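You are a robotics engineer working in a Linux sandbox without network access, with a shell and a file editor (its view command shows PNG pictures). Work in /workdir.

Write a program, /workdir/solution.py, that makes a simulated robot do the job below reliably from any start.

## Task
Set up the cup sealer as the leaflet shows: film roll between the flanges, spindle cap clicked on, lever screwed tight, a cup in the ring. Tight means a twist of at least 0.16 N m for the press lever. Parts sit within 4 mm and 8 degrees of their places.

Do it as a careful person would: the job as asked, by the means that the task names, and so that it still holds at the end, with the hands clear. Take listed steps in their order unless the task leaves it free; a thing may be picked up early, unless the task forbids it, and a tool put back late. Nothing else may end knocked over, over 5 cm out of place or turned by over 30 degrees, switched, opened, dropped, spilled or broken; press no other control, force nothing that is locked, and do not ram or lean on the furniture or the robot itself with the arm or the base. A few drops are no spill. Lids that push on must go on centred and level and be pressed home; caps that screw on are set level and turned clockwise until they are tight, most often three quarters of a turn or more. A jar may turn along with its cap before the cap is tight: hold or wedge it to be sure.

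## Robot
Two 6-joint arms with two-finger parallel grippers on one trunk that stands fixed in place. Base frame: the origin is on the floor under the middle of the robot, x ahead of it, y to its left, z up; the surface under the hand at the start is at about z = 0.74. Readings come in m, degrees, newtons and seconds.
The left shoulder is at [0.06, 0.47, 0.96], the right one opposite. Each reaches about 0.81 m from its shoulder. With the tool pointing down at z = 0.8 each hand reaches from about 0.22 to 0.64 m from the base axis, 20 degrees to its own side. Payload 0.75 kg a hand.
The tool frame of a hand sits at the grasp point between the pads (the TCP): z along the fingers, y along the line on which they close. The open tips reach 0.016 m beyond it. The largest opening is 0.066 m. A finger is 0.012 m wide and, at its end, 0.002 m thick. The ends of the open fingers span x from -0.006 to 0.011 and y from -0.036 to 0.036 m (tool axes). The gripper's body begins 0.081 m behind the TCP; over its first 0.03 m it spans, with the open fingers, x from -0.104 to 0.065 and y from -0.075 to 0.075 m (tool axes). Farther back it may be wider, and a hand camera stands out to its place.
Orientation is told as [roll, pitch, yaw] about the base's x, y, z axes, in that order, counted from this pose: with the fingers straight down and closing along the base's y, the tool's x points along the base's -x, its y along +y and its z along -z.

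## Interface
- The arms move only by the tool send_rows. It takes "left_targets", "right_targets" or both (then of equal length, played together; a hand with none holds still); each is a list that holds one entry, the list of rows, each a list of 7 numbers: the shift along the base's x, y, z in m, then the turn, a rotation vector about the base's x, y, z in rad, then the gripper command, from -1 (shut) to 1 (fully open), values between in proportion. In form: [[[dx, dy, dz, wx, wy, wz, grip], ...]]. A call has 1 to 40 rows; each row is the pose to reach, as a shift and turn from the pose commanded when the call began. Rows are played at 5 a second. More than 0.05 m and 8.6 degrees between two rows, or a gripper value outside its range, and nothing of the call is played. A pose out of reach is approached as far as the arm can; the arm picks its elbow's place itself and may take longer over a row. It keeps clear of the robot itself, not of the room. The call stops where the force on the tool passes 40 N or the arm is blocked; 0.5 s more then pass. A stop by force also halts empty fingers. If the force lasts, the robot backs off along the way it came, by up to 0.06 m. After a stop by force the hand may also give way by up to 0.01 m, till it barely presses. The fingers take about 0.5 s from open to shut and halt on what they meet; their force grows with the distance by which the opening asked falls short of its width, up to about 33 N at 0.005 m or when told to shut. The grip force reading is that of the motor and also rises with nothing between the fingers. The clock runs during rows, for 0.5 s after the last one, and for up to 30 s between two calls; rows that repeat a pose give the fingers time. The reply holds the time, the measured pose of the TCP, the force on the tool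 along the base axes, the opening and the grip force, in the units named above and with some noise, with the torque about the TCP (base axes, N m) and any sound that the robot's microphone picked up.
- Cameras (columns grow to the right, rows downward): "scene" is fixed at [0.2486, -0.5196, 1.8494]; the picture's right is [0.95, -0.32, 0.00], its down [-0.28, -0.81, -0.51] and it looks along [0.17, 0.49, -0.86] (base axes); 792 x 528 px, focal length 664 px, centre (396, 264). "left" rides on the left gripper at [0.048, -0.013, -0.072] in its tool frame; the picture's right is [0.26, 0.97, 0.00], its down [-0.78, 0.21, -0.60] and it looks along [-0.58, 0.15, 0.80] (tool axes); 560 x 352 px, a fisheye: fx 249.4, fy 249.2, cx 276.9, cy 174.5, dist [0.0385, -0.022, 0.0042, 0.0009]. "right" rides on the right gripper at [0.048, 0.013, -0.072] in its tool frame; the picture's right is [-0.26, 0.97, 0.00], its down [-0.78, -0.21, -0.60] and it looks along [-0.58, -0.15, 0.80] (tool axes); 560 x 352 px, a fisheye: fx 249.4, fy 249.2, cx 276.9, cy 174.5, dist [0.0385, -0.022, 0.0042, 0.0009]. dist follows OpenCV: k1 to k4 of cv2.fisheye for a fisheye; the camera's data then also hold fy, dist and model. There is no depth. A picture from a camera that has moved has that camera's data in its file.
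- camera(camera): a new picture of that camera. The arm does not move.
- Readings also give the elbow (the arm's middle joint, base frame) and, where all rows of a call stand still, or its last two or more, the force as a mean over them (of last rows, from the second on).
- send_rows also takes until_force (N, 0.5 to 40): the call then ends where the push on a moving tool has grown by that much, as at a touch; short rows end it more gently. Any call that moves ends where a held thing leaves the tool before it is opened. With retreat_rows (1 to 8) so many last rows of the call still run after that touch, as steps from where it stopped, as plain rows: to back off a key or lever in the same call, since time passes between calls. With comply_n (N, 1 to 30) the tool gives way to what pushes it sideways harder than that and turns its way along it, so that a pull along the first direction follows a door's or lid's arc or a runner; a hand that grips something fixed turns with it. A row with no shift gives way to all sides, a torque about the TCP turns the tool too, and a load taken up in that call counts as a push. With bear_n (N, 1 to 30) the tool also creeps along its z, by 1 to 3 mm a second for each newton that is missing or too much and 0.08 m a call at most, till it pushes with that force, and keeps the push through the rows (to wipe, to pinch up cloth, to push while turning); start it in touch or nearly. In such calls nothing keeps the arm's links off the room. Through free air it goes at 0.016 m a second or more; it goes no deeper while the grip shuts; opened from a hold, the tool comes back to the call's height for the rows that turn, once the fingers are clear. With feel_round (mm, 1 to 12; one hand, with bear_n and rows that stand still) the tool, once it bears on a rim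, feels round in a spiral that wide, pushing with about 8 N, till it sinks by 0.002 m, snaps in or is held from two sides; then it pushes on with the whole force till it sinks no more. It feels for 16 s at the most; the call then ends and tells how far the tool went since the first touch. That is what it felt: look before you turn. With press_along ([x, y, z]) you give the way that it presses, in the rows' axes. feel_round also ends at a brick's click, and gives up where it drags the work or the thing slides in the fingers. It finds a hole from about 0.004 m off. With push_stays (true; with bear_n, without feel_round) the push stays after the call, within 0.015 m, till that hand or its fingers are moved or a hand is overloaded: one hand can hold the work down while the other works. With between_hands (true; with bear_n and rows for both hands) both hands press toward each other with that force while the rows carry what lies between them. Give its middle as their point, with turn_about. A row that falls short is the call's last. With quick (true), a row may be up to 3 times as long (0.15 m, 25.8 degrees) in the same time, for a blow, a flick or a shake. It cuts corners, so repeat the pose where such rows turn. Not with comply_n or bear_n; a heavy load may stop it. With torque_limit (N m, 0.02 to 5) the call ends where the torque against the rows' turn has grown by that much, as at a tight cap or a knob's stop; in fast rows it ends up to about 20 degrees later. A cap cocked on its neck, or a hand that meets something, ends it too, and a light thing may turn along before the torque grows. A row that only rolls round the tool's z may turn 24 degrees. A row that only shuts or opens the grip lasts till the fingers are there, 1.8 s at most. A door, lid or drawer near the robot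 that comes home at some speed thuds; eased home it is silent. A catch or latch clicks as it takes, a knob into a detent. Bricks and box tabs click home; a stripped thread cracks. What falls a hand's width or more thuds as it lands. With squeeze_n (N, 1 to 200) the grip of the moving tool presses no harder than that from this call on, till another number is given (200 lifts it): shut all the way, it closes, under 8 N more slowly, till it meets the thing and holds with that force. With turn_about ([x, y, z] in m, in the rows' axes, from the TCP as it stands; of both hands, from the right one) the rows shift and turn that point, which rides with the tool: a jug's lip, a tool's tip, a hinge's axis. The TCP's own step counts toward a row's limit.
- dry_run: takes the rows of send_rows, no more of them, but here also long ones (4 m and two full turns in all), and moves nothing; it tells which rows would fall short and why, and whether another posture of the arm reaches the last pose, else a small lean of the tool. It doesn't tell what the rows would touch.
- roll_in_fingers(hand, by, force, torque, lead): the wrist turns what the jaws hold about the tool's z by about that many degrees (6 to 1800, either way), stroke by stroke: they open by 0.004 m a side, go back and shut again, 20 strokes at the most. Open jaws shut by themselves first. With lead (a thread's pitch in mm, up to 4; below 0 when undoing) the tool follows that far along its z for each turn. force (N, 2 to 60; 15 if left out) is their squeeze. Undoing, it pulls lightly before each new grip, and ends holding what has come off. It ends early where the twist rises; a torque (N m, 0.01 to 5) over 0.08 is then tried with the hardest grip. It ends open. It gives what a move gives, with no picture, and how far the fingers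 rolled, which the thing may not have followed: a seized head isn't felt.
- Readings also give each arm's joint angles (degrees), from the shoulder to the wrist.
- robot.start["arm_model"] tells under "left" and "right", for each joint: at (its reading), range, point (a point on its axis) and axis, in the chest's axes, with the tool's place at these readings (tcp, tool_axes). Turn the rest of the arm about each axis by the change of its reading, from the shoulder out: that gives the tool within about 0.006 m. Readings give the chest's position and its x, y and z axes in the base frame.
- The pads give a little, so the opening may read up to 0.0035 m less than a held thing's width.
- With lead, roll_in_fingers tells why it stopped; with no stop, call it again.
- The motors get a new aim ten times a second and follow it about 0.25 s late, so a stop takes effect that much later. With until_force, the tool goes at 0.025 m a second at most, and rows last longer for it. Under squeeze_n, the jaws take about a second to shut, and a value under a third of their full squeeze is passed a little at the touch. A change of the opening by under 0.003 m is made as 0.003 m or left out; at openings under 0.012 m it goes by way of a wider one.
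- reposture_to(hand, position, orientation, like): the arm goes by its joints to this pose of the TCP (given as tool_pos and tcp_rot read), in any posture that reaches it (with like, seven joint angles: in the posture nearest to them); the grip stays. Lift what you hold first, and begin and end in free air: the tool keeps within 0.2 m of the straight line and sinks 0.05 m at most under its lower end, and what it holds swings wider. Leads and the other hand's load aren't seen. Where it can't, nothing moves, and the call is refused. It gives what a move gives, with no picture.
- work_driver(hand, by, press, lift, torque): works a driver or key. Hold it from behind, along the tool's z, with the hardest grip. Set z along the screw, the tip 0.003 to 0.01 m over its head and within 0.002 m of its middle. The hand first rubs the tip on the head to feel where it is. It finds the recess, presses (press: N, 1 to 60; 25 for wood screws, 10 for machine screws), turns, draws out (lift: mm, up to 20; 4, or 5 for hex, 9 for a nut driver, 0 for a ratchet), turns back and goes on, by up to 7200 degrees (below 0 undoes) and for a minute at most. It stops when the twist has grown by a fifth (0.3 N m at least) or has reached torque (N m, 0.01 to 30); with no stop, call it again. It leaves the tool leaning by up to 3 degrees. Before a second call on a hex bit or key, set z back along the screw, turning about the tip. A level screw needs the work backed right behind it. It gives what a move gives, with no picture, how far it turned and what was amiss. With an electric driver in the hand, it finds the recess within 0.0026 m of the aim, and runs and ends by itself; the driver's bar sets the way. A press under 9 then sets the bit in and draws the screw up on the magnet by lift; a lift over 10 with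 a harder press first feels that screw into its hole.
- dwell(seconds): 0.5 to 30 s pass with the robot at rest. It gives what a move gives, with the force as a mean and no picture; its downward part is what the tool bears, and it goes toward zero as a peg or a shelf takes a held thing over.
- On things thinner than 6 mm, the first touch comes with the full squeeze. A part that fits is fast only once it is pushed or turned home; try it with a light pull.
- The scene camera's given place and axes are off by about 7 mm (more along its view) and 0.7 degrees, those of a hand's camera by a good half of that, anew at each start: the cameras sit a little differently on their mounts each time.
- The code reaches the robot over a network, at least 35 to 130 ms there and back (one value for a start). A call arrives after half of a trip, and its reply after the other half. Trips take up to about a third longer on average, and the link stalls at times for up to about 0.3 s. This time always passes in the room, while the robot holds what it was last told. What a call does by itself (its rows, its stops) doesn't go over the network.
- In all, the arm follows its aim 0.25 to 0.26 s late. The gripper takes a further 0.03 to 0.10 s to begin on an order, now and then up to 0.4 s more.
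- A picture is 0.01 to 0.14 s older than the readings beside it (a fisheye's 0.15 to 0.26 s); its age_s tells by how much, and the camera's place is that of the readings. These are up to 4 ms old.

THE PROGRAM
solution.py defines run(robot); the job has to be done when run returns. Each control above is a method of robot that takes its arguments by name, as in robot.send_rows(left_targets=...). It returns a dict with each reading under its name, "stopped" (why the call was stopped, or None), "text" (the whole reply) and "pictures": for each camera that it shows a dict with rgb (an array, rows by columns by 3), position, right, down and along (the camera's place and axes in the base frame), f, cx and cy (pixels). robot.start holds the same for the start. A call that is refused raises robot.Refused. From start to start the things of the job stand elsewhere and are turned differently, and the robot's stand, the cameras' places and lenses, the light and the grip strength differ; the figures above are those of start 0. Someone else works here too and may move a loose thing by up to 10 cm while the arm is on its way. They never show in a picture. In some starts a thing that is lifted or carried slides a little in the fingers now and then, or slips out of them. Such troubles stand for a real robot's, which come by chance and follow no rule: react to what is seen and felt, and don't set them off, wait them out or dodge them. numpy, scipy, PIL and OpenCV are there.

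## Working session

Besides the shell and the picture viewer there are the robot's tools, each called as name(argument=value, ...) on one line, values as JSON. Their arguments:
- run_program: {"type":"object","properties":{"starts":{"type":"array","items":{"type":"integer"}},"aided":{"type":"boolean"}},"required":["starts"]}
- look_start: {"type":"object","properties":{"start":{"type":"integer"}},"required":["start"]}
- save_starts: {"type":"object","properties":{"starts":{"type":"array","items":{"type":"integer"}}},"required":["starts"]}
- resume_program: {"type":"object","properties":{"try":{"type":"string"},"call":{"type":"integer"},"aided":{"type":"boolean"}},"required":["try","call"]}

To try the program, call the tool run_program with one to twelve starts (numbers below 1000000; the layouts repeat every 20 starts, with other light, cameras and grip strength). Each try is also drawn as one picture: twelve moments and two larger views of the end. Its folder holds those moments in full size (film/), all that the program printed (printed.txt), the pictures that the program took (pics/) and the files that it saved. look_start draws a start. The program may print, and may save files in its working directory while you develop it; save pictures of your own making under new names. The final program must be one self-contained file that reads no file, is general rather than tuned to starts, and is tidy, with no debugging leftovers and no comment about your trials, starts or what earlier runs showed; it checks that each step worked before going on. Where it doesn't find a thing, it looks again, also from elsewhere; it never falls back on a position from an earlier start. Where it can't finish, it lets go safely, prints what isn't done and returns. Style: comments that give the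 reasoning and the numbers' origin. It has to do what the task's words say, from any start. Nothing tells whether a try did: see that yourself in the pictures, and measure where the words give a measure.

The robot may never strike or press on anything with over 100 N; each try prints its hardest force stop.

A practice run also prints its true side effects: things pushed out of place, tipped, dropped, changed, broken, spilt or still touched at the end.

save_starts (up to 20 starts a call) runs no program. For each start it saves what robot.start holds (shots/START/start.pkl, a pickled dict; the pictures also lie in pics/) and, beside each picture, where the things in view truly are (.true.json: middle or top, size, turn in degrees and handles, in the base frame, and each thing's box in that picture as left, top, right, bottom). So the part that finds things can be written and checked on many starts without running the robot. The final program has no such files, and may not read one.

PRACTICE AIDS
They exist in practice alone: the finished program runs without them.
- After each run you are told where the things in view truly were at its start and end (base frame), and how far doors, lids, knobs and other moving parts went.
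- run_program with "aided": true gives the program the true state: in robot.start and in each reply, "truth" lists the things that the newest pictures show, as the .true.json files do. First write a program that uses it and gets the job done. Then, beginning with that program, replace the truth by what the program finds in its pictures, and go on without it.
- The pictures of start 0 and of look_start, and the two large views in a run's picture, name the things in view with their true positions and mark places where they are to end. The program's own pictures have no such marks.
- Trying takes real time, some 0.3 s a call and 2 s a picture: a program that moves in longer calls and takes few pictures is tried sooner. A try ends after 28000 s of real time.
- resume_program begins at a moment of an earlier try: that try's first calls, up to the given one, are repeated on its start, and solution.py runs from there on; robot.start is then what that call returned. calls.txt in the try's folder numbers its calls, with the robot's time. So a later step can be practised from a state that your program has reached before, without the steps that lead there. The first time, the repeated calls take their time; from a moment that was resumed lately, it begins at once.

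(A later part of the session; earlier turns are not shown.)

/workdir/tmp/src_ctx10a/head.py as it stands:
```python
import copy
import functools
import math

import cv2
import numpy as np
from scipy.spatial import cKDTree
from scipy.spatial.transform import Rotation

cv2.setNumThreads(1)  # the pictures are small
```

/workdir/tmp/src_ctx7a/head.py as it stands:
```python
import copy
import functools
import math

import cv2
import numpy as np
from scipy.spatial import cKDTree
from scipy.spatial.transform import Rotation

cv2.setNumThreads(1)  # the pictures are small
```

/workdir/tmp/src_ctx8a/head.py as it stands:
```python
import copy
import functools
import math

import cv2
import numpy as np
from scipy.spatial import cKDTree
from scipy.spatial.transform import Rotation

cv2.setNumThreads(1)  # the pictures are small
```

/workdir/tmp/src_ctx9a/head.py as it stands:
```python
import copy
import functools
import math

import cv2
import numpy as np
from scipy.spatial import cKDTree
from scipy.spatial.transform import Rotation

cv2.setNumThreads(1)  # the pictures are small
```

```bash
cd /workdir; ls; wc -l src/*.py; cat build.sh; ls runs | tail -20
```

```text
__pycache__
ba0.py
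build.sh
chk.py
data.py
dev.py
finger_fit.py
fm.py
kin.py
lg.sh
modelfit.py
mont.py
off.py
partfit.py
pics
plantest.py
prof.py
runs
sealer_fit.py
sealer_fit2.py
shots
sm.sh
solution.py
src
start0
t.py
t2.py
t3.py
tmp
why.py
   103 src/a_geom.py
   161 src/b_shape.py
    86 src/base0.py
   274 src/c_view.py
    82 src/d_arm.py
   155 src/dbg.py
    28 src/drops.py
   146 src/e_models.py
    23 src/exp1.py
    62 src/exp2.py
    33 src/exp3.py
    31 src/exp4.py
    62 src/exp5.py
    42 src/exp6.py
    46 src/exp7.py
    20 src/exp8.py
   111 src/f_room.py
    80 src/g_calibration.py
   315 src/h_hand.py
    11 src/head.py
    40 src/i_scene.py
   217 src/j_parts.py
   131 src/k_kit.py
   218 src/l_plan.py
   214 src/m_bench.py
   469 src/n_job.py
     9 src/try1.py
  3169 total
#!/bin/bash
# build.sh [extra files]: solution.py = modules + extras
cd /workdir; cat src/head.py src/[a-z]_*.py "$@" > solution.py; python3 -m py_compile solution.py
036_start31
036_start32
036_start34
036_start36
036_start38
036_start39
037_start31
038_start0
039_start1
039_start3
039_start6
039_start9
040_start40
040_start42
040_start43
040_start45
040_start47
040_start49
040_start51
040_start54
```

```bash
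cd /workdir; cat src/head.py src/a_geom.py src/b_shape.py src/c_view.py
```

```text
import copy
import functools
import math

import cv2
import numpy as np
from scipy.spatial import cKDTree
from scipy.spatial.transform import Rotation

cv2.setNumThreads(1)  # the pictures are small

# ---------------------------------------------------------------- geometry

EX, EY, EZ = np.eye(3)
DOWN = np.diag([-1.0, 1.0, -1.0])  # tool axes at roll = pitch = yaw = 0
MM = 0.001
DEG = math.pi / 180


def unit(v):
    v = np.asarray(v, float)
    return v / max(np.linalg.norm(v), 1e-12)


def norm(v):
    return float(np.linalg.norm(v))


def wrap(angle):
    return (angle + math.pi) % (2 * math.pi) - math.pi


def rot(vector):
    return cv2.Rodrigues(np.asarray(vector, float))[0]


def rot_vector(R):
    return Rotation.from_matrix(R).as_rotvec()


def rot_x(a):
    c, s = math.cos(a), math.sin(a)
    return np.array([[1, 0, 0], [0, c, -s], [0, s, c]])


def rot_y(a):
    c, s = math.cos(a), math.sin(a)
    return np.array([[c, 0, s], [0, 1, 0], [-s, 0, c]])


def rot_z(a):
    c, s = math.cos(a), math.sin(a)
    return np.array([[c, -s, 0], [s, c, 0], [0, 0, 1]])


def pose(R=None, p=(0, 0, 0)):
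    T = np.eye(4)
    if R is not None:
        T[:3, :3] = R
    T[:3, 3] = p
    return T


def shift(p):
    return pose(None, p)


def twist(d):
    """The small motion with rotation vector d[:3] and shift d[3:]."""
    return pose(rot(d[:3]), d[3:6])


def untwist(T):
    return np.r_[rot_vector(T[:3, :3]), T[:3, 3]]


def inv(T):
    return pose(T[:3, :3].T, -T[:3, :3].T @ T[:3, 3])


def apply(T, points):
    return np.asarray(points, float) @ T[:3, :3].T + T[:3, 3]


def frame(z, y, p=(0, 0, 0)):
    """The pose at p with this z axis and a y axis as near to y as can be."""
    z = unit(z)
    y = unit(y - z * np.dot(z, y))
    return pose(np.c_[np.cross(y, z), y, z], p)


def turned(T, vector, centre):
    """T turned by a rotation vector about a point."""
    R = rot(vector)
    return pose(R, centre - R @ centre) @ T


def swing(a, b):
    """The shortest rotation vector that takes direction a to direction b."""
    c = np.cross(a, b)
    return unit(c) * math.atan2(norm(c), np.dot(a, b))


def between(A, B, share):
    w = rot_vector(B[:3, :3] @ A[:3, :3].T)
    return pose(rot(w * share) @ A[:3, :3], A[:3, 3] + (B[:3, 3] - A[:3, 3]) * share)


def apart(A, B):
    """Distance and angle between two poses."""
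    cos = (np.sum(A[:3, :3] * B[:3, :3]) - 1) / 2
    return norm(A[:3, 3] - B[:3, 3]), math.acos(min(1.0, max(-1.0, cos)))


# ---------------------------------------------------------------- edge models

class Shape:
    """A rigid thing as its edges and as the solids that hide them. Built in mm, kept in m."""

    def __init__(self, spacing=3.0, clear=False):
        self.spacing, self.clear = spacing, clear  # a clear thing shows its own far edges
        self.tags = []
        self.points, self.tangents = np.zeros((0, 3)), np.zeros((0, 3))
        self.lengths, self.owners = np.zeros(0), np.zeros(0, int)
        self.cones, self.solids = [], []

    def _tag(self, tag):
        if tag not in self.tags:
            self.tags.append(tag)
        return self.tags.index(tag)

    def _count(self, length):
        return max(2, int(round(length / self.spacing)))

    def _add(self, points, tangents, length, tag):
        n = len(points)
        self.points = np.r_[self.points, points * MM]
        self.tangents = np.r_[self.tangents, tangents]
        self.lengths = np.r_[self.lengths, np.full(n, length * MM / n)]
        self.owners = np.r_[self.owners, np.full(n, self._tag(tag))]

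    def line(self, *corners, tag=""):
        for a, b in zip(np.array(corners[:-1], float), np.array(corners[1:], float)):
            n = self._count(norm(b - a))
            along = (np.arange(n)[:, None] + 0.5) / n
            self._add(a + (b - a) * along, np.tile(unit(b - a), (n, 1)), norm(b - a), tag)
        return self

    def circle(self, centre, radius, axis=2, tag=""):
        n = max(8, self._count(2 * math.pi * radius))
        a = np.arange(n)[:, None] * 2 * math.pi / n
        u, v = np.eye(3)[(axis + 1) % 3], np.eye(3)[(axis + 2) % 3]
        self._add(np.array(centre) + radius * (np.cos(a) * u + np.sin(a) * v),
                  np.cos(a) * v - np.sin(a) * u, 2 * math.pi * radius, tag)
        return self

    def box(self, xs, ys, zs, tag="", edges=True, bore=None):
        """A box; bore = (x, y, radius) is a hole through it along z."""
        if edges:
            for z in zs:
                self.line(*[(xs[i], ys[j], z) for i, j in ((0, 0), (0, 1), (1, 1), (1, 0), (0, 0))], tag=tag)
            for x in xs:
                for y in ys:
                    self.line((x, y, zs[0]), (x, y, zs[1]), tag=tag)
        ends = np.sort(np.array([xs, ys, zs], float), axis=1) * MM
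        self.solids.append((ends[:, 0], ends[:, 1], 2, None, None if bore is None else np.array(bore) * MM))
        return self

    def tube(self, ends, radius, bore=0.0, at=(0, 0), axis=2, tag="", rims=(0, 1), solid=True):
        """A cylinder, or with two radii a cone, along an axis; at gives the other two coordinates."""
        radii = np.broadcast_to(np.array(radius, float), 2)
        centres = np.array([np.insert(np.array(at, float), axis, e) for e in ends])
        for i in rims:
            self.circle(centres[i], radii[i], axis, tag)
            if bore:
                self.circle(centres[i], bore, axis, tag)
        self.cones.append((centres * MM, radii * MM, self._count(abs(ends[1] - ends[0])), self._tag(tag)))
        return self.ring(ends, radii.min(), bore, at, axis) if solid else self

    def ring(self, ends, radius, bore=0.0, at=(0, 0), axis=2):
        """A round solid without edges."""
        low, high = (np.insert(np.add(at, side * radius), axis, end) * MM for side, end in zip((-1.0, 1.0), sorted(ends)))
        self.solids.append((low, high, axis, np.r_[at, radius] * MM, np.r_[at, bore] * MM if bore else None))
        return self

    def edges(self, eye):
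        """Edge points, tangents, lengths and tags, with the outlines of round parts as seen from eye."""
        parts = [(self.points, self.tangents, self.lengths, self.owners)]
        for centres, radii, n, tag in self.cones:
            length = norm(centres[1] - centres[0])
            axis = (centres[1] - centres[0]) / length
            height = (eye - centres[0]) @ axis
            out = eye - centres[0] - height * axis
            cos = (radii[0] + (radii[1] - radii[0]) * height / length) / max(norm(out), 1e-9)
            if abs(cos) < 0.97:
                out = unit(out)
                along = (np.arange(n)[:, None] + 0.5) / n
                for side in (-1, 1):
                    radial = cos * out + side * math.sqrt(1 - cos * cos) * np.cross(axis, out)
                    a, b = centres + radii[:, None] * radial
                    parts.append((a + (b - a) * along, np.tile(unit(b - a), (n, 1)),
                                  np.full(n, length / n), np.full(n, tag)))
        return [np.concatenate(c) for c in zip(*parts)]

    def hides(self, eye, points, margin=-0.4 * MM):
        """Which points have a solid between them and the eye. The solids grow by margin."""
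        d = points - eye
        d[np.abs(d) < 1e-9] = 1e-9
        hidden = np.zeros(len(points), bool)
        if not self.solids:
            return hidden
        near = np.flatnonzero(np.less(*_through_box(eye, d, *self.bounds, margin)))
        for low, high, axis, outer, bore in self.solids if len(near) else []:
            enter, leave = _through_box(eye, d[near], low, high, margin)
            crossed = (enter < leave) & ~hidden[near]
            if not crossed.any():
                continue
            k, enter, leave = near[crossed], enter[crossed], leave[crossed]
            plane = [i for i in range(3) if i != axis]
            if outer is not None:
                a, b = _through_circle(eye[plane] - outer[:2], d[k][:, plane], outer[2] + margin)
                enter, leave = np.maximum(enter, a), np.minimum(leave, b)
            hit = enter < leave
            if bore is not None:
                a, b = _through_circle(eye[plane] - bore[:2], d[k][:, plane], bore[2] - margin)
                hit &= (enter < a) | (leave > b)
            hidden[k] = hit
        return hidden

    def distance(self, points):
        """The distance of points from the solids; below zero inside them."""
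        nearest = np.full(len(points), 9.0)
        for low, high, axis, outer, bore in self.solids:
            out = np.maximum(low - points, points - high)
            plane = [i for i in range(3) if i != axis]
            if outer is not None:
                out[:, plane[0]] = np.linalg.norm(points[:, plane] - outer[:2], axis=1) - outer[2]
                out[:, plane[1]] = -9.0
            if bore is not None:
                out[:, plane[0]] = np.maximum(out[:, plane[0]],
                                              bore[2] - np.linalg.norm(points[:, plane] - bore[:2], axis=1))
            nearest = np.minimum(nearest, np.linalg.norm(np.maximum(out, 0), axis=1) + np.minimum(out.max(1), 0))
        return nearest

    def bounds(self):
        return np.min([s[0] for s in self.solids], axis=0), np.max([s[1] for s in self.solids], axis=0)

    def balls(self):
        """Balls (x, y, z, radius) that stand for the shape while it is carried."""
        balls = [np.c_[self.points, np.zeros(len(self.points))][::max(1, len(self.points) // 40)]]
        for centres, radii, _, _ in self.cones:
            count = int(norm(centres[1] - centres[0]) / max(radii.min(), 15 * MM))
            if count > 1:
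                balls.append(np.linspace(*np.c_[centres, radii], count + 2)[1:-1])
        return np.concatenate(balls)


def _through_box(origin, d, low, high, margin):
    """Where the segments from origin to origin + d enter and leave a box."""
    a, b = ((low - margin - origin) / d).T, ((high + margin - origin) / d).T
    first, last = np.minimum(a, b), np.maximum(a, b)
    return (np.maximum(np.maximum(first[0], first[1]), np.maximum(first[2], 0)),
            np.minimum(np.minimum(last[0], last[1]), np.minimum(last[2], 1)))


def _through_circle(origin, d, radius):
    """Where rays enter and leave a circle about zero; an empty span for those that miss it."""
    a, b = (d * d).sum(1), d @ origin
    disc = b * b - a * (origin @ origin - radius * radius)
    root = np.sqrt(np.maximum(disc, 0))
    return np.where(disc > 0, (-b - root) / a, 9.0), np.where(disc > 0, (-b + root) / a, -9.0)


# ---------------------------------------------------------------- pictures and edge fitting

class View:
    """One picture with its lens and its pose in the base frame."""

    def __init__(self, picture):
        self.rgb = np.asarray(picture["rgb"])[:, :, :3]
        self.height, self.width = self.rgb.shape[:2]
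        self.focal = np.array([picture["f"], picture.get("fy", picture["f"])], np.float32)
        self.centre = np.array([picture["cx"], picture["cy"]], np.float32)
        self.dist = np.array(picture["dist"], np.float32) if picture.get("model") == "fisheye" else None
        self.given = frame(picture["along"], np.array(picture["down"], float), picture["position"])
        self.pose = self.given
        self.doubt = np.zeros((6, 6))  # the pose errs by twist(doubt @ z), z being a unit normal
        self.blockers = {}  # name: (shape, pose) of the things that may be in the way
        self.usable = np.zeros((self.height, self.width), bool)
        self.usable[3:-3, 3:-3] = True
        if self.dist is not None:
            rows, columns = np.indices(self.usable.shape)
            # The fisheye's image circle ends about 280 px from its centre.
            self.usable &= np.hypot(columns - self.centre[0], rows - self.centre[1]) < 272
        self.wood = self.read = None  # the table's tone in this camera, and the arm's readings
        self.source, self.by_hue = self, False  # copies of a view share what is worked out from its pixels
        self.maps, self.colours = {}, None

    def project(self, points):
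        if self.dist is None:
            return self.centre + self.focal * points[..., :2] / np.maximum(points[..., 2:], 1e-3)
        r = np.maximum(np.hypot(points[..., 0], points[..., 1]), 1e-9)
        return self.centre + self.focal * points[..., :2] * (self._bend(np.arctan2(r, points[..., 2])) / r)[..., None]

    def _bend(self, angle):
        k, a = self.dist, angle * angle
        return angle * (1 + a * (k[0] + a * (k[1] + a * (k[2] + a * k[3]))))

    def rays(self, pixels):
        d = (np.asarray(pixels, float) - self.centre) / self.focal
        r = np.maximum(np.linalg.norm(d, axis=-1, keepdims=True), 1e-9)
        if self.dist is None:
            angle = np.arctan(r)
        else:
            angle = r.copy()
            for _ in range(5):
                angle += r - self._bend(angle)
        return np.concatenate([d / r * np.sin(angle), np.cos(angle)], axis=-1)

    def lookup(self, image, pixels):
        """Nearest pixel values; outside the picture those of its border."""
        u = np.clip(np.rint(pixels[..., 0]), 0, self.width - 1).astype(int)
        v = np.clip(np.rint(pixels[..., 1]), 0, self.height - 1).astype(int)
        return image[v, u]

    def hues(self):
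        """The same view with the edges of hue alone: the glint on a steel rod outshines its outline but has no hue."""
        view = copy.copy(self)
        view.by_hue = True
        return view

    def edge_maps(self, blur):
        """For each of 8 edge directions, how near every second pixel is to such an edge (up to 127)."""
        if (self.by_hue, blur) not in self.maps:
            gx, gy, light = gradients(self.source, self.by_hue)
            xx, xy, yy = (cv2.transform(a * b, np.ones((1, a.shape[2]))) for a, b in ((gx, gx), (gx, gy), (gy, gy)))
            maps = {1: [], 2: [], 3: [], 4: []}
            for a in np.arange(8) * math.pi / 8:
                c, s = math.cos(a), math.sin(a)
                across = np.maximum(c * c * xx + 2 * c * s * xy + s * s * yy, 0)
                along = np.maximum(xx + yy - across, 0)
                strength = cv2.GaussianBlur(edge_strength(np.sqrt(across) - 1.5 * np.sqrt(along), light) * self.usable, (0, 0), 0.8)
                # Less what is usual round about, or print and clutter would bear out any shape.
                for size, planes in maps.items():
                    spread = cv2.dilate(strength, cv2.getStructuringElement(cv2.MORPH_ELLIPSE, (2 * size + 1,) * 2))[::2, ::2]
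                    near = cv2.GaussianBlur(spread, (0, 0), 0.3 * size) - 0.8 * cv2.blur(spread, (21, 21))
                    planes.append((127 * near * self.usable[::2, ::2]).astype(np.int8))
            self.maps.update({(self.by_hue, size): np.array(planes) for size, planes in maps.items()})
        return self.maps[self.by_hue, blur]

    def sees(self, points, ignore=(), margin=1.5 * MM):
        """The pixels of points, and which of these are in sight."""
        local = apply(inv(self.pose), points)
        pixels = self.project(local)
        seen = (local[:, 2] > 0.01) & self.lookup(self.usable, pixels)
        for name, (shape, T) in self.blockers.items():
            if name not in ignore and seen.any():
                back = inv(T)
                seen[seen] = ~shape.hides(apply(back, self.pose[:3, 3]), apply(back, points[seen]), margin)
        return pixels, seen


@functools.lru_cache(maxsize=5)
def gradients(view, by_hue):
    """x and y gradients of brightness and two colour differences, or of hue alone, and the local brightness."""
    if by_hue:
        r, g, b = cv2.split(110 * np.log(cv2.GaussianBlur(view.rgb.astype(np.float32), (0, 0), 0.8) + 20))
        planes, light = cv2.merge([r - g, b - g]), np.full(r.shape, 60, np.float32)
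    else:
        r, g, b = cv2.split(view.rgb.astype(np.float32))
        light = cv2.GaussianBlur(0.3 * r + 0.5 * g + 0.2 * b, (0, 0), 0.6)
        planes = np.dstack([light, cv2.GaussianBlur(cv2.merge([r - g, 0.5 * (r + g) - b]), (0, 0), 0.9)])
        light = cv2.GaussianBlur(light, (0, 0), 1.5)
    return cv2.Scharr(planes, cv2.CV_32F, 1, 0) / 32, cv2.Scharr(planes, cv2.CV_32F, 0, 1) / 32, light


def edge_strength(gradient, light):
    """Gradients as 0 to 1: relative to the brightness, above the grain, and saturating so that glints don't rule."""
    g = np.maximum(gradient - 0.7, 0) / (light + 25)
    return g / (g + 0.025)


class Outline:
    """The edge points of a shape that a view should show."""

    def __init__(self, view, shape, T, ignore=()):
        self.view, self.shape, self.pose = view, shape, T
        M = inv(view.pose) @ T
        eye = inv(M)[:3, 3]
        points, tangents, lengths, owners = shape.edges(eye)
        pixels, seen = view.sees(apply(T, points), ignore)
        k = np.flatnonzero(seen)
        k = k[shape.clear | ~shape.hides(eye, points[k])]
        step = view.project(apply(M, points[k] + tangents[k] * MM)) - pixels[k]
        scale = np.maximum(np.linalg.norm(step, axis=1), 1e-6)
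        self.index, self.points, self.pixels, self.owners = k, points[k], pixels[k], owners[k]
        self.normals = np.c_[-step[:, 1], step[:, 0]] / scale[:, None]
        # Each point counts for the length of edge that it stands for, up to 4 px.
        self.weights = np.minimum(scale * lengths[k] / MM / 4, 1.0)

    def search(self, reach):
        """Find the candidate edges up to reach px to either side of each point."""
        gx, gy, light = gradients(self.view.source, self.view.by_hue)
        offsets = np.arange(-reach - 1, reach + 2, dtype=np.float32)
        n = self.normals[:, None, :]
        t = np.stack([n[..., 1], -n[..., 0]], axis=-1)
        line = self.pixels[:, None, :] + offsets[None, :, None] * n

        def sample(image, at):
            return cv2.remap(image, at.astype(np.float32), None, cv2.INTER_LINEAR, borderMode=cv2.BORDER_REPLICATE)

        x, y = (sum(sample(g, line + d * t) for d in (-1.5, 0, 1.5)) / 3 for g in (gx, gy))
        across = np.linalg.norm(x * n[..., :1] + y * n[..., 1:], axis=2)
        along = np.linalg.norm(x * t[..., :1] + y * t[..., 1:], axis=2)
        before, here, after = across[:, :-2], across[:, 1:-1], across[:, 2:]
        peak = (here >= before) & (here > after) & self.view.lookup(self.view.usable, line[:, 1:-1])
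        self.offsets = offsets[1:-1] + np.where(peak, 0.5 * (after - before) / np.maximum(2 * here - before - after, 1e-6), 0)
        self.strengths = peak * edge_strength(here - 1.2 * along[:, 1:-1], sample(light, line)[:, 1:-1])
        # Two model edges under 2.5 px apart melt into one in the picture, which then lies on neither.
        i, j = cKDTree(self.pixels).query_pairs(4.0, output_type="ndarray").T
        gap = np.abs(((self.pixels[i] - self.pixels[j]) * self.normals[i]).sum(1))
        melt = (gap > 0.7) & (gap < 2.5) & (np.abs((self.normals[i] * self.normals[j]).sum(1)) > 0.95)
        self.trust = np.ones(len(self.pixels))
        self.trust[np.r_[i[melt], j[melt]]] = 0.25

    def moved(self, T):
        """How far each point moves across its edge when the shape goes to this pose."""
        return ((self.view.project(apply(inv(self.view.pose) @ T, self.points)) - self.pixels) * self.normals).sum(1)

    def scores(self, moves, blur, count=160):
        """How well the picture's edges bear out the shape after each of the moves, which must leave its aspect much the same."""
        if self.weights.sum() < 3:
            return np.zeros(len(moves))
        view, total = self.view, np.cumsum(self.weights)
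        k = np.searchsorted(total, (np.arange(count) + 0.5) * total[-1] / count)
        bins = np.rint(np.arctan2(self.normals[k, 1], self.normals[k, 0]) * 8 / math.pi).astype(int) % 8
        points, maps, out = apply(self.pose, self.points[k]).astype(np.float32), view.edge_maps(blur), []
        for chunk in np.array_split((inv(view.pose) @ moves).astype(np.float32), len(moves) // 400 + 1):
            pixels = view.project(points @ chunk[:, :3, :3].transpose(0, 2, 1) + chunk[:, None, :3, 3])
            u = np.clip(np.rint(pixels[..., 0] / 2), 0, maps.shape[2] - 1).astype(int)
            v = np.clip(np.rint(pixels[..., 1] / 2), 0, maps.shape[1] - 1).astype(int)
            out.append(maps[bins, v, u].mean(1) / 127)
        return np.concatenate(out)

    def match(self, moved, sigma):
        """Each point's distance to the edge that probably is its own, and how sure that is."""
        gaps = self.offsets - moved[:, None]
        odds = self.strengths * np.exp(-0.5 * (gaps / sigma) ** 2)
        total = odds.sum(1)
        return (odds * gaps).sum(1) / (total + 1e-9), total / (total + 0.15)


class Fit:
    """Fits the pose place(x) of a shape to the edges in some views. x is scaled so that its prior is a unit normal.

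    Each view's own pose may give way within its doubt."""

    def __init__(self, views, shape, place, x, reaches=(4, 3, 2, 2), ignore=()):
        size = len(x)
        x = np.r_[x, np.zeros(6 * len(views))]
        self.shape = shape

        def seen(k, x):
            view = views[k]
            return view.pose @ twist(view.doubt @ x[size + 6 * k:][:6]) @ inv(view.pose) @ place(x[:size])

        for reach in reaches:
            found = []
            for k, view in enumerate(views):
                T = seen(k, x)
                outline = Outline(view, shape, T, ignore)
                if len(outline.points) >= 4:
                    outline.search(reach + 1)
                    chain = np.zeros((6, len(x)))
                    for i in [*range(size), *range(size + 6 * k, size + 6 * k + 6)]:
                        chain[:, i] = _small_twist(inv(T) @ seen(k, x + 1e-3 * np.eye(len(x))[i])) / 1e-3
                    slopes = np.array([outline.moved(T @ twist(1e-5 * e)) for e in np.eye(6)]).T / 1e-5
                    found.append((k, outline, slopes @ chain))
            for sigma in np.maximum(np.array([0.6, 0.5, 0.4]) * reach, 0.8):
                information, pull = np.eye(len(x)), -x
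                for k, outline, J in found:
                    gap, sure = outline.match(outline.moved(seen(k, x)), sigma)
                    # Neighbouring points err alike, so one counts as 1.5 px although it's measured to 0.3 px.
                    w = outline.weights * outline.trust * sure / (1.5 ** 2 + 0.3 * sigma ** 2)
                    information = information + J.T @ (J * w[:, None])
                    pull = pull + J.T @ (w * gap)
                x += np.linalg.solve(information, pull)
        self.x, self.pose, self.surprise = x[:size], place(x[:size]), float(x @ x)
        self.covariance = np.linalg.inv(information)[:size, :size]
        self.seen = [seen(k, x) for k in range(len(views))]  # the pose as each view has it
        self.found = [(o, o.match(o.moved(seen(k, x)), 1.0)[1]) for k, o, _ in found]
        self.sizes, self.supports = np.zeros((2, len(views)))  # how much edge each view should show, and does show
        for (k, _, _), (outline, sure) in zip(found, self.found):
            self.sizes[k], self.supports[k] = outline.weights.sum(), outline.weights @ sure
        self.support = self.supports.sum()
        self.share = self.support / max(self.sizes.sum(), 1e-9)
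        # The same with the views counting alike, as long as each has a fair length of edge to show.
        counts = np.minimum(1.0, 30 / (self.sizes + 1e-9))
        self.agreement = counts @ self.supports / max(counts @ self.sizes, 1e-9)


def _small_twist(T):
    return np.array([T[2, 1], T[0, 2], T[1, 0], *T[:3, 3]])


def grid(*axes):
    return np.stack(np.meshgrid(*axes, indexing="ij"), axis=-1).reshape(-1, len(axes))


def twists(vectors):
    moves = np.tile(np.eye(4), (len(vectors), 1, 1))
    moves[:, :3, :3] = Rotation.from_rotvec(vectors[:, :3]).as_matrix()
    moves[:, :3, 3] = vectors[:, 3:]
    return moves


def shifts(vectors):
    return twists(np.c_[np.zeros((len(vectors), 3)), vectors])


def track(views, shape, before, spread, after=np.eye(4), ignore=()):
    """Fit a shape that is expected at before @ twist(spread @ z) @ after, z being a unit normal.

    Where the doubt spans more than a few pixels, likely poses are first drawn by lot and scored."""

    def place(z):
        return before @ twist(spread @ z) @ after

    size = spread.shape[1]
    starts = np.zeros((1, size))
    outlines = [Outline(view, shape, before @ after, ignore) for view in views]
    weights = np.concatenate([o.weights for o in outlines])
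    slopes = np.array([np.concatenate([o.moved(place(0.01 * e)) for o in outlines]) for e in np.eye(size)]) / 0.01
    squares, ways = np.linalg.eigh((slopes * weights) @ slopes.T / (weights.sum() + 1e-9))
    pixels = np.sqrt(np.maximum(squares, 1e-9))
    if pixels.max() > 2.5:
        lots = np.random.default_rng(0)
        Z = lots.normal(size=(3000, size)) * 1.4
        for blur in (4, 2, 1):
            moves = before @ twists(Z @ spread.T) @ inv(before)
            scores = sum(o.weights.sum() * o.scores(moves, blur, 160 // len(views)) for o in outlines) / weights.sum()
            best = Z[np.argsort(0.002 * (Z * Z).sum(1) - scores)[:40]]
            Z = np.repeat(best, 30, axis=0) + (lots.normal(size=(1200, size)) * np.minimum(0.5, 0.5 * blur / pixels)) @ ways.T
        for z in best:
            if len(starts) < 4 and np.linalg.norm((starts[1:] - z) @ ways * pixels, axis=1).min(initial=9) > 2:
                starts = np.r_[starts, [z]]
    return max((Fit(views, shape, place, z, ignore=ignore) for z in starts), key=lambda f: f.share - 0.003 * f.surprise)
```

```bash
cd /workdir; cat src/d_arm.py src/e_models.py src/f_room.py
```

```text
# ---------------------------------------------------------------- arm kinematics

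# Link lengths and joint ranges as robot.start["arm_model"] gives them.
SHOULDER = {"left": np.array([0.06, 0.47, 0.96]), "right": np.array([0.06, -0.47, 0.96])}
SENSE = {"left": -1.0, "right": 1.0}  # the left arm's three rolling joints count the other way
UPPER_ARM, FOREARM, HAND = np.array([0.0595, 0.0, 0.3]), 0.3, 0.1998
RANGES = np.array([[-175, 175], [-104, 70], [2, 178], [-175, 175], [-105, 126], [-175, 175]]) * DEG
# The hand cameras on their nominal mounts, in the tool frame.
MOUNT = {side: frame((-0.577, -0.152 * s, 0.8024), np.array([-0.7756, -0.2052 * s, -0.597]),
                     (0.0483, 0.0127 * s, -0.0724)) for side, s in SENSE.items()}


def chain(side, q):
    """The tool pose, and a point on and the direction of each joint's axis."""
    s = SENSE[side]
    R1 = rot_z(s * q[0])
    elbow = SHOULDER[side] + R1 @ rot_y(q[1]) @ UPPER_ARM
    R3 = R1 @ rot_y(q[1] + q[2])
    wrist = elbow + FOREARM * R3[:, 2]
    R4 = R3 @ rot_z(s * q[3])
    R6 = R4 @ rot_y(q[4]) @ rot_z(s * q[5])
    return (pose(R6, wrist + HAND * R6[:, 2]),
            np.array([SHOULDER[side], SHOULDER[side], elbow, wrist, wrist, wrist]),
            np.array([s * EZ, R1[:, 1], R1[:, 1], s * R3[:, 2], R4[:, 1], s * R6[:, 2]]))


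def forward(side, q):
    return chain(side, q)[0]


def inverse(side, T):
    """The joint angles for tool poses, elbow up and wrist bent forward. Out of reach, the elbow comes out straight."""
    s = SENSE[side]
    x, y, z = np.moveaxis(T[..., :3, 3] - HAND * T[..., :3, 2] - SHOULDER[side], -1, 0)
    upper, lean = norm(UPPER_ARM), math.atan2(UPPER_ARM[0], UPPER_ARM[2])
    cos = np.clip((x * x + y * y + z * z - upper ** 2 - FOREARM ** 2) / (2 * upper * FOREARM), -1, 1)
    bend, waist = np.arccos(cos), np.arctan2(y, x)
    shoulder = np.arctan2(np.hypot(x, y), z) - lean - np.arctan2(FOREARM * np.sin(bend), upper + FOREARM * cos)
    forearm = Rotation.from_euler("ZY", np.c_[np.ravel(waist), np.ravel(shoulder + bend + lean)])
    M = forearm.inv().as_matrix().reshape(T[..., :3, :3].shape) @ T[..., :3, :3]
    return np.stack([s * waist, shoulder, bend + lean, s * np.arctan2(M[..., 1, 2], M[..., 0, 2]),
                     np.arccos(np.clip(M[..., 2, 2], -1, 1)), s * np.arctan2(M[..., 2, 1], -M[..., 2, 0])], axis=-1)


def forward_many(side, Q):
    """Tool poses and elbows for many postures."""
    s = SENSE[side]
    upper = Rotation.from_euler("ZY", np.c_[s * Q[:, 0], Q[:, 1]])
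    fore = upper * Rotation.from_euler("Y", Q[:, 2:3])
    T = np.tile(np.eye(4), (len(Q), 1, 1))
    T[:, :3, :3] = (fore * Rotation.from_euler("ZYZ", Q[:, 3:] * (s, 1, s))).as_matrix()
    elbows = SHOULDER[side] + upper.apply(UPPER_ARM)
    T[:, :3, 3] = elbows + fore.apply((0, 0, FOREARM)) + HAND * T[:, :3, 2]
    return T, elbows


def jacobian(side, q, point):
    """The tool's turn and the shift of a point that rides on it, for each joint's turn."""
    _, points, axes = chain(side, q)
    return np.c_[axes, np.cross(axes, point - points)].T


def moments(side, q):
    """Gravity's moment about each joint in N m. Upper arm, forearm and hand of such an arm weigh about 0.8 kg each."""
    T, points, axes = chain(side, q)
    centres = np.array([0.3 * points[1] + 0.7 * points[2], 0.4 * points[2] + 0.6 * points[3], apply(T, (-0.02, 0, -0.1))])
    borne = np.array([centres[k:].sum(0) - len(centres[k:]) * p for k, p in zip((0, 0, 1, 2, 2, 2), points)])
    return (np.cross(borne, (0, 0, -0.8 * 9.81)) * axes).sum(1)


# The postures in use: inside the ranges by more than the readings err, the elbow never quite straight and
# the wrist never straight, as there the robot's choice of joints for a pose can't be foreseen.
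LOWEST = np.array([-100, -95, 24, -165, 16, -168]) * DEG
HIGHEST = np.array([100, 66, 168, 165, 120, 168]) * DEG
WELL_BENT = 48 * DEG  # with a straighter elbow, the joints' friction alone reads as 25 N and more, near the stop at 40 N


def slack(Q):
    """How far postures are inside those bounds."""
    return np.minimum(Q - LOWEST, HIGHEST - Q).min(-1)


# ---------------------------------------------------------------- the things, measured in pictures (mm)

TABLE = 0.74

# The sealer's frame: origin under the middle of its base, x to its back, y to its left.
SEALER_RISE = 1.7  # of that origin over the table
SPINDLE_X, SPINDLE_Z, SPINDLE_TIP, SPINDLE_ROOT, SPINDLE_R = 129.8, 312.6, -107.4, 79.2, 11.7
HOLE_X, TRAY_TOP = -112.9, 135.0
BOSS_X, BOSS_TOP, BODY_TOP = 43.5, 265.1, 241.7
LOW_FORK, TOP_FORK = (-40.0, 157.4), (-4.4, 265.0)  # x and z of the floor of the slot
RAIL_FRONT, RAIL_BACK = -159.6, -62.4


def sealer_shape():
    s = Shape(4.0).box((-174, 174), (-109.5, 109.5), (0, 12.5), "base")
    front, back, inner, outer, top, face, brow = -29.6, 162.8, 79.2, 84.3, BODY_TOP, -14.3, 189.0
    s.box((face, back), (-outer, outer), (brow, top), edges=False)
    s.box((66, back), (-outer, outer), (12.5, top), edges=False)
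    s.line((face, -inner, brow), (face, inner, brow), (face, inner, top), (face, -inner, top), (face, -inner, brow),
           tag="body").line((back, -outer, top), (back, outer, top), tag="body")
    for side in (-1, 1):
        ys = (side * inner, side * outer)
        s.circle((-160, side * 97.4, 13.5), 3.8, tag="base").circle((160, side * 97.4, 13.5), 3.8, tag="base")
        s.box((front, back), ys, (12.5, top), edges=False)
        s.line(*[(x, ys[1], z) for x, z in ((front, 12.5), (back, 12.5), (back, top), (front, top), (front, 12.5))],
               tag="body")
        s.line(*[(x, ys[0], z) for x, z in ((66, 12.5), (front, 12.5), (front, top), (face, top))], tag="body")
        s.box((-104.2, front), ys, (119.9, TRAY_TOP), "guide")
        for (x, floor), foot in ((LOW_FORK, TRAY_TOP), (TOP_FORK, top)):
            s.box((x - 10.2, x + 10.2), ys, (foot, floor), "fork")
            for prong in (-1, 1):
                s.box((x + prong * 4.8, x + prong * 10.2), ys, (floor, floor + 15.2), "fork")
        s.box((RAIL_FRONT, RAIL_BACK), (side * 52.2, side * 55.2), (12.5, 17.8), "rail")
    s.box((RAIL_BACK, RAIL_BACK + 3), (-55.2, 55.2), (12.5, 17.8), "rail")
    s.box((101.2, 159.1), (inner, outer), (top, 341.3), "plate")
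    s.tube((SPINDLE_TIP, SPINDLE_ROOT), SPINDLE_R, at=(SPINDLE_X, SPINDLE_Z), axis=1, tag="spindle")
    s.tube((top, BOSS_TOP), 13.5, at=(BOSS_X, 0), tag="boss").circle((BOSS_X, 0, BOSS_TOP), 5.3, tag="socket")
    s.box((-178.4, -24.6), (-78.8, 78.8), (128, TRAY_TOP), "tray", bore=(HOLE_X, 0, 51))
    return s.circle((HOLE_X, 0, TRAY_TOP), 51, tag="hole").circle((HOLE_X, 0, 128), 51, tag="hole")


SEALER = sealer_shape()

# The parts. Round ones have their axis along z; upright ones have their origin in the middle of their foot.
FLANGE = Shape(2.0).tube((0, 4), 44.2, 13.2).tube((4, 20), 18.5, 13.2, rims=(1,)).circle((0, 0, 4), 18.5)
ROLL = Shape(2.5).tube((-65, 65), 28.8, 13)
CAP = Shape(1.5).tube((0, 26.4), 18.4).circle((0, 0, 26.4), 12.2, tag="mouth")
ROLLER = Shape(2.0).tube((-77, 77), 7.6).tube((-91, 91), 3.4)
WINDER = Shape(2.0).tube((-77, 77), 7.9).tube((-91, 91), 3.7).tube((-108.5, -90.5), 14.6)
RING = Shape(2.5).tube((8, 20), 56, 45, rims=(1,)).circle((0, 0, 8), 56).tube((0, 8), 49.5, 45, rims=(0,))
LEVER = (Shape(2.0).tube((0, 15), 4.6, rims=(0,)).tube((15, 126), 7.7, rims=(0,))
         .tube((126, 132), (10, 14.7), rims=(0,)).tube((132, 194), 14.7, rims=()).tube((194, 200), (14.7, 10), rims=(1,)))
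BLOCK = Shape(2.5).box((-35, 35), (-35, 35), (0, 50), bore=(0, 0, 8)).circle((0, 0, 50), 8)


def cup_shape():
    s = Shape(2.5, clear=True).tube((0, 102), (28.3, 45), rims=(0,), solid=False).ring((0, 2), 28.3)
    for low in range(0, 102, 17):
        outer = 28.3 + (45 - 28.3) * (low + 17) / 102
        s.ring((low, low + 17), outer, outer - 3.5)
    return s.ring((102, 104.5), 48, 44).circle((0, 0, 104), 48).circle((0, 0, 104.5), 44)


def pan_shape():
    s = Shape(2.5).box((-46, 46), (-49.5, 49.5), (0, 1.5), edges=False).box((-52.5, -50), (-24.5, 24.5), (0.5, 31.7), "tab")
    for side in (-1, 1):
        s.box((side * 46, side * 44), (-49.5, 49.5), (0, 15), edges=False)
        s.box((-46, 46), (side * 49.5, side * 47.5), (0, 15), edges=False)
        for x, y, z in ((46, 49.2, 15), (43.4, 46.5, 1.8), (46, 49.2, 0)):  # rim, floor and foot, short of the round corners
            s.line((side * x, 4 - y, z), (side * x, y - 4, z)).line((4 - x, side * y, z), (x - 4, side * y, z))
    return s


CUP, PAN = cup_shape(), pan_shape()


# The leaflet is an A3 sheet that leans back by 30 degrees; its frame's z runs up the sheet from the middle of its foot.
LEAFLET = Shape(8.0).box((0, 0.5), (-211, 211), (0, 298))
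LEAFLET_LEAN = pose(rot_y(30 * DEG))

# The table and the robot's platform with the two arms' feet, in the base frame.
FURNITURE = (Shape().box((190, 1500), (-1500, 1500), (600, TABLE / MM), edges=False)
             .box((-250, 180), (-595, 595), (790, 838), edges=False))
for _y in (-470, 470):
    FURNITURE.tube((838, 865), 105, at=(60, _y), rims=()).tube((865, 1010), 65, at=(60, _y), rims=())


TIP = 0.016  # the fingertips reach this far beyond the TCP
FINGER_BALLS = 28  # so many of the hand's balls, the first ones, are those of the fingers


def hand_balls(side, opening):
    """Balls (x, y, z, radius) that enclose the hand. All but those of the fingers include 4 mm to spare."""
    finger = np.array([(1, 1, 13, 2.5), (6, 1, 13, 2.5), (-2, 3.5, 5, 3.5), (8, 3.5, 5, 3.5), (-5, 6, -5, 4.7),
                       (9.5, 6, -5, 4.7), (-7.5, 9.5, -17, 7), (10.5, 9.5, -17, 7), (-10, 13.5, -33, 11),
                       (12, 13.5, -33, 11), (-12, 14.5, -50, 13), (18, 14.5, -50, 13), (-12, 14.5, -68, 13),
                       (14, 14.5, -68, 13)]) + (0, opening * 500, 0, 0)
    rail = [(x, y, -90, 18) for x in (-10, 6) for y in range(-63, 64, 21)]
    motor = [(0, -12, -117, 30), (0, 12, -117, 30), (0, 0, -150, 36), (0, 0, -200, 46)]
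    cameras = [(-82, -6, -112, 29), (-82, 6, -112, 29), (-48, 0, -120, 29),
               (52, 13 * SENSE[side], -80, 18), (40, 13 * SENSE[side], -97, 18)]
    return np.r_[finger, finger * (1, -1, 1, 1), rail, motor, cameras] * MM


def hand_shape(opening):
    """The hand as boxes: what it hides from the other hand's camera, and what the other arm has to keep clear of."""
    s, pad = Shape(), opening * 500
    for xs, ys, zs in (((-7, 12), (0, 6), (0, 16)), ((-14, 16), (0, 15), (-20, 0)), ((-25, 30), (2, 25), (-81, -20))):
        for side in (-1, 1):
            s.box(xs, side * (pad + np.array(ys)), zs, edges=False)
    return (s.box((-24, 20), (-77, 77), (-104, -76), edges=False).box((-107, 0), (-31, 31), (-140, -85), edges=False)
            .box((0, 66), (-28, 28), (-112, -66), edges=False).ring((-245, -100), 42))


LIMB = Shape().ring((-30, 300), 40)  # a forearm or an upper arm


def finger_shape(opening):
    """The three straight edges by which each open finger stands out in its own hand's picture."""
    s = Shape(2.0)
    for side in (-1, 1):
        s.line(*[(x, side * (y + opening * 500), z) for x, y, z in
                 ((16.9, 20.0, -27.1), (8.5, 0.3, 16.0), (-1.3, -0.2, 14.7), (-22.5, 5.6, -45.1))])
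    return s


# Two convex bodies that enclose a finger (x, distance from the pad, z): its point and its root.
FINGER_BODIES = (
    ((8.5, 0, 16), (-1.5, -0.3, 15), (8.5, 1.5, 16), (-1.5, 1.5, 15), (22, 3, -36), (19, 24, -35), (-25, 6, -52),
     (-25, 24, -52)),
    tuple((x, y, z) for x, z in ((19, -33), (28, -38), (30.5, -45), (28, -52), (25, -80), (-25, -80), (-25, -52))
          for y in (4.5, 24.5)))


def finger_mask(view, mount, opening):
    mask = np.zeros(view.usable.shape, np.uint8)
    share = np.linspace(0, 1, 7)[:, None, None, None]
    for side in (-1, 1):
        for body in FINGER_BODIES:
            corners = (np.array(body) + (0, opening * 500, 0)) * (1, side, 1) * MM
            points = apply(inv(mount), (corners[:, None] * share + corners[None] * (1 - share)).reshape(-1, 3))
            pixels = view.project(points[points[:, 2] > 0])
            cv2.fillConvexPoly(mask, cv2.convexHull(np.rint(pixels).astype(np.int32)), 1)
    return cv2.dilate(mask, np.ones((7, 7), np.uint8)) > 0


# ---------------------------------------------------------------- keeping clear

class Trouble(Exception):
    """A step that went wrong; the message says how."""


class NoPath(Trouble):
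    """A posture that can't be reached without touching something."""


class Room:
    """What is known to stand where, and paths that keep clear of it."""

    def __init__(self):
        self.things = {"furniture": (FURNITURE, np.eye(4))}
        self.floor = TABLE  # nothing may go below this height
        self.own = {side: () for side in SENSE}  # the names of each arm's own links and load
        self.lots = np.random.default_rng(1)

    def gaps(self, side, Q, balls, ignore=()):
        return self.all_gaps(side, Q, balls, ignore).min(1)

    def all_gaps(self, side, Q, balls, ignore=()):
        """For each posture, how far the things are from each ball that rides on the tool and from five along the forearm."""
        T, elbows = forward_many(side, np.atleast_2d(Q))
        wrists = T[:, :3, 3] - HAND * T[:, :3, 2]
        forearm = elbows[:, None] + (wrists - elbows)[:, None] * np.linspace(0.25, 0.85, 5)[:, None]
        centres = np.concatenate([balls[:, :3] @ T[:, :3, :3].transpose(0, 2, 1) + T[:, None, :3, 3], forearm], axis=1)
        radii = np.r_[balls[:, 3], [0.04] * 5]
        return self.distance(centres.reshape(-1, 3), (*ignore, *self.own[side])).reshape(len(T), -1) - radii

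    def distance(self, points, ignore=(), floor=None):
        """The distance of points from the things and the floor, as far as it is under 0.08 m."""
        nearest = np.minimum(points[:, 2] - (self.floor if floor is None else floor), 0.08)
        for name, (shape, T) in self.things.items():
            if name not in ignore:
                local = apply(inv(T), points)
                k = np.flatnonzero(np.maximum(shape.bounds[0] - local, local - shape.bounds[1]).max(1) < nearest.clip(0))
                if len(k):
                    nearest[k] = np.minimum(nearest[k], shape.distance(local[k]))
        return nearest

    def hidden(self, eye, points, ignore=()):
        hidden = np.zeros(len(points), bool)
        for name, (shape, T) in self.things.items():
            if name not in ignore:
                hidden |= shape.hides(apply(inv(T), eye), apply(inv(T), points))
        return hidden

    def route(self, side, start, goal, balls, margin):
        """Postures from start to goal, joined by straight lines in joint space that keep the margin, or None.

        What is closer to something at an end only has to draw away from it. Trees of free
        lines grow from both ends toward postures drawn by lot until they meet; corners are cut afterwards."""
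        ends = np.array([start, goal])
        end_gaps, end_tools = self.all_gaps(side, ends, balls), forward_many(side, ends)[0]
        end_gaps = np.minimum(end_gaps - 0.002, 0.6 * end_gaps)

        def reach(a, b):
            """The last free posture on the line from a to b."""
            Q = np.linspace(a, b, int(effort(a - b) / (0.4 * margin + 0.005)) + 3)
            for first in range(0, len(Q), 12):
                part = Q[first:first + 12]
                away = np.linalg.norm(forward_many(side, part)[0][:, None, :3, 3] - end_tools[:, :3, 3], axis=2)
                free = (self.all_gaps(side, part, balls) > np.minimum(margin, (end_gaps + 4 * margin * away[..., None]).min(1))).all(1)
                if not free.all():
                    return Q[max(first + free.argmin() - 1, 0)]
            return b

        def grow(tree, target):
            branch = tree[effort(np.array([branch[-1] for branch in tree]) - target).argmin()]
            tree.append(branch + [reach(branch[-1], target)])
            return tree[-1]

        if reach(start, goal) is goal:
            return [start, goal]
        # The gaps run along the table's edge and upward, so the trees begin with straight runs in these ways.
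        trees, paths = ([[start]], [[goal]]), []
        for tree, tool in zip(trees, end_tools):
            for way in (EY, -EY, EZ, -tool[:3, 2]):
                branch = tree[0]
                for q in inverse(side, shifts(np.outer((0.05, 0.1, 0.17, 0.25), way)) @ tool):
                    if slack(q) < -3 * DEG or effort(q - branch[-1]) > 0.25 or reach(branch[-1], q) is not q:
                        break
                    branch = branch + [q]
                    tree.append(branch)
        # The lots lie about the straight way but higher, or a step from a branch. The elbow stays well bent.
        vias = (start + (goal - start) * self.lots.uniform(-0.2, 1.2, (160, 1)).clip(0, 1)
                + self.lots.normal((0, -0.7, 0, 0, 0, 0), 1, (160, 6)) * self.lots.uniform(0.05, 0.5, (160, 1)))
        tips = forward_many(side, self.lots.choice([branch[-1] for tree in trees for branch in tree], 160))[0]
        vias = self.lots.permutation(np.r_[vias, inverse(side, shifts(self.lots.normal((0, 0, 0.06), 0.06, (160, 3))) @ tips)])
        vias = vias[(slack(vias) > -3 * DEG) & (vias[:, 2] > min(WELL_BENT, start[2], goal[2]))]
        for k, via in enumerate(vias[self.gaps(side, vias, balls) > margin] if len(vias) else []):
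            one = grow(trees[k % 2], via)
            two = grow(trees[1 - k % 2], one[-1])
            if two[-1] is one[-1]:
                path, corners = (one + two[-2::-1])[::-1 if k % 2 else 1], [0]
                while corners[-1] < len(path) - 1:
                    i = corners[-1]
                    corners.append(next(j for j in range(len(path) - 1, i, -1) if j == i + 1 or reach(path[i], path[j]) is path[j]))
                paths.append([path[i] for i in corners])
                if len(paths) == 4:
                    break
        return min(paths, key=lambda path: (effort(np.diff(path, axis=0)) + 0.06).sum(), default=None)


def effort(change):
    """Roughly how far, in m, the hand travels for a change of posture."""
    return np.linalg.norm(change * (0.6, 0.6, 0.45, 0.2, 0.25, 0.15), axis=-1)
```

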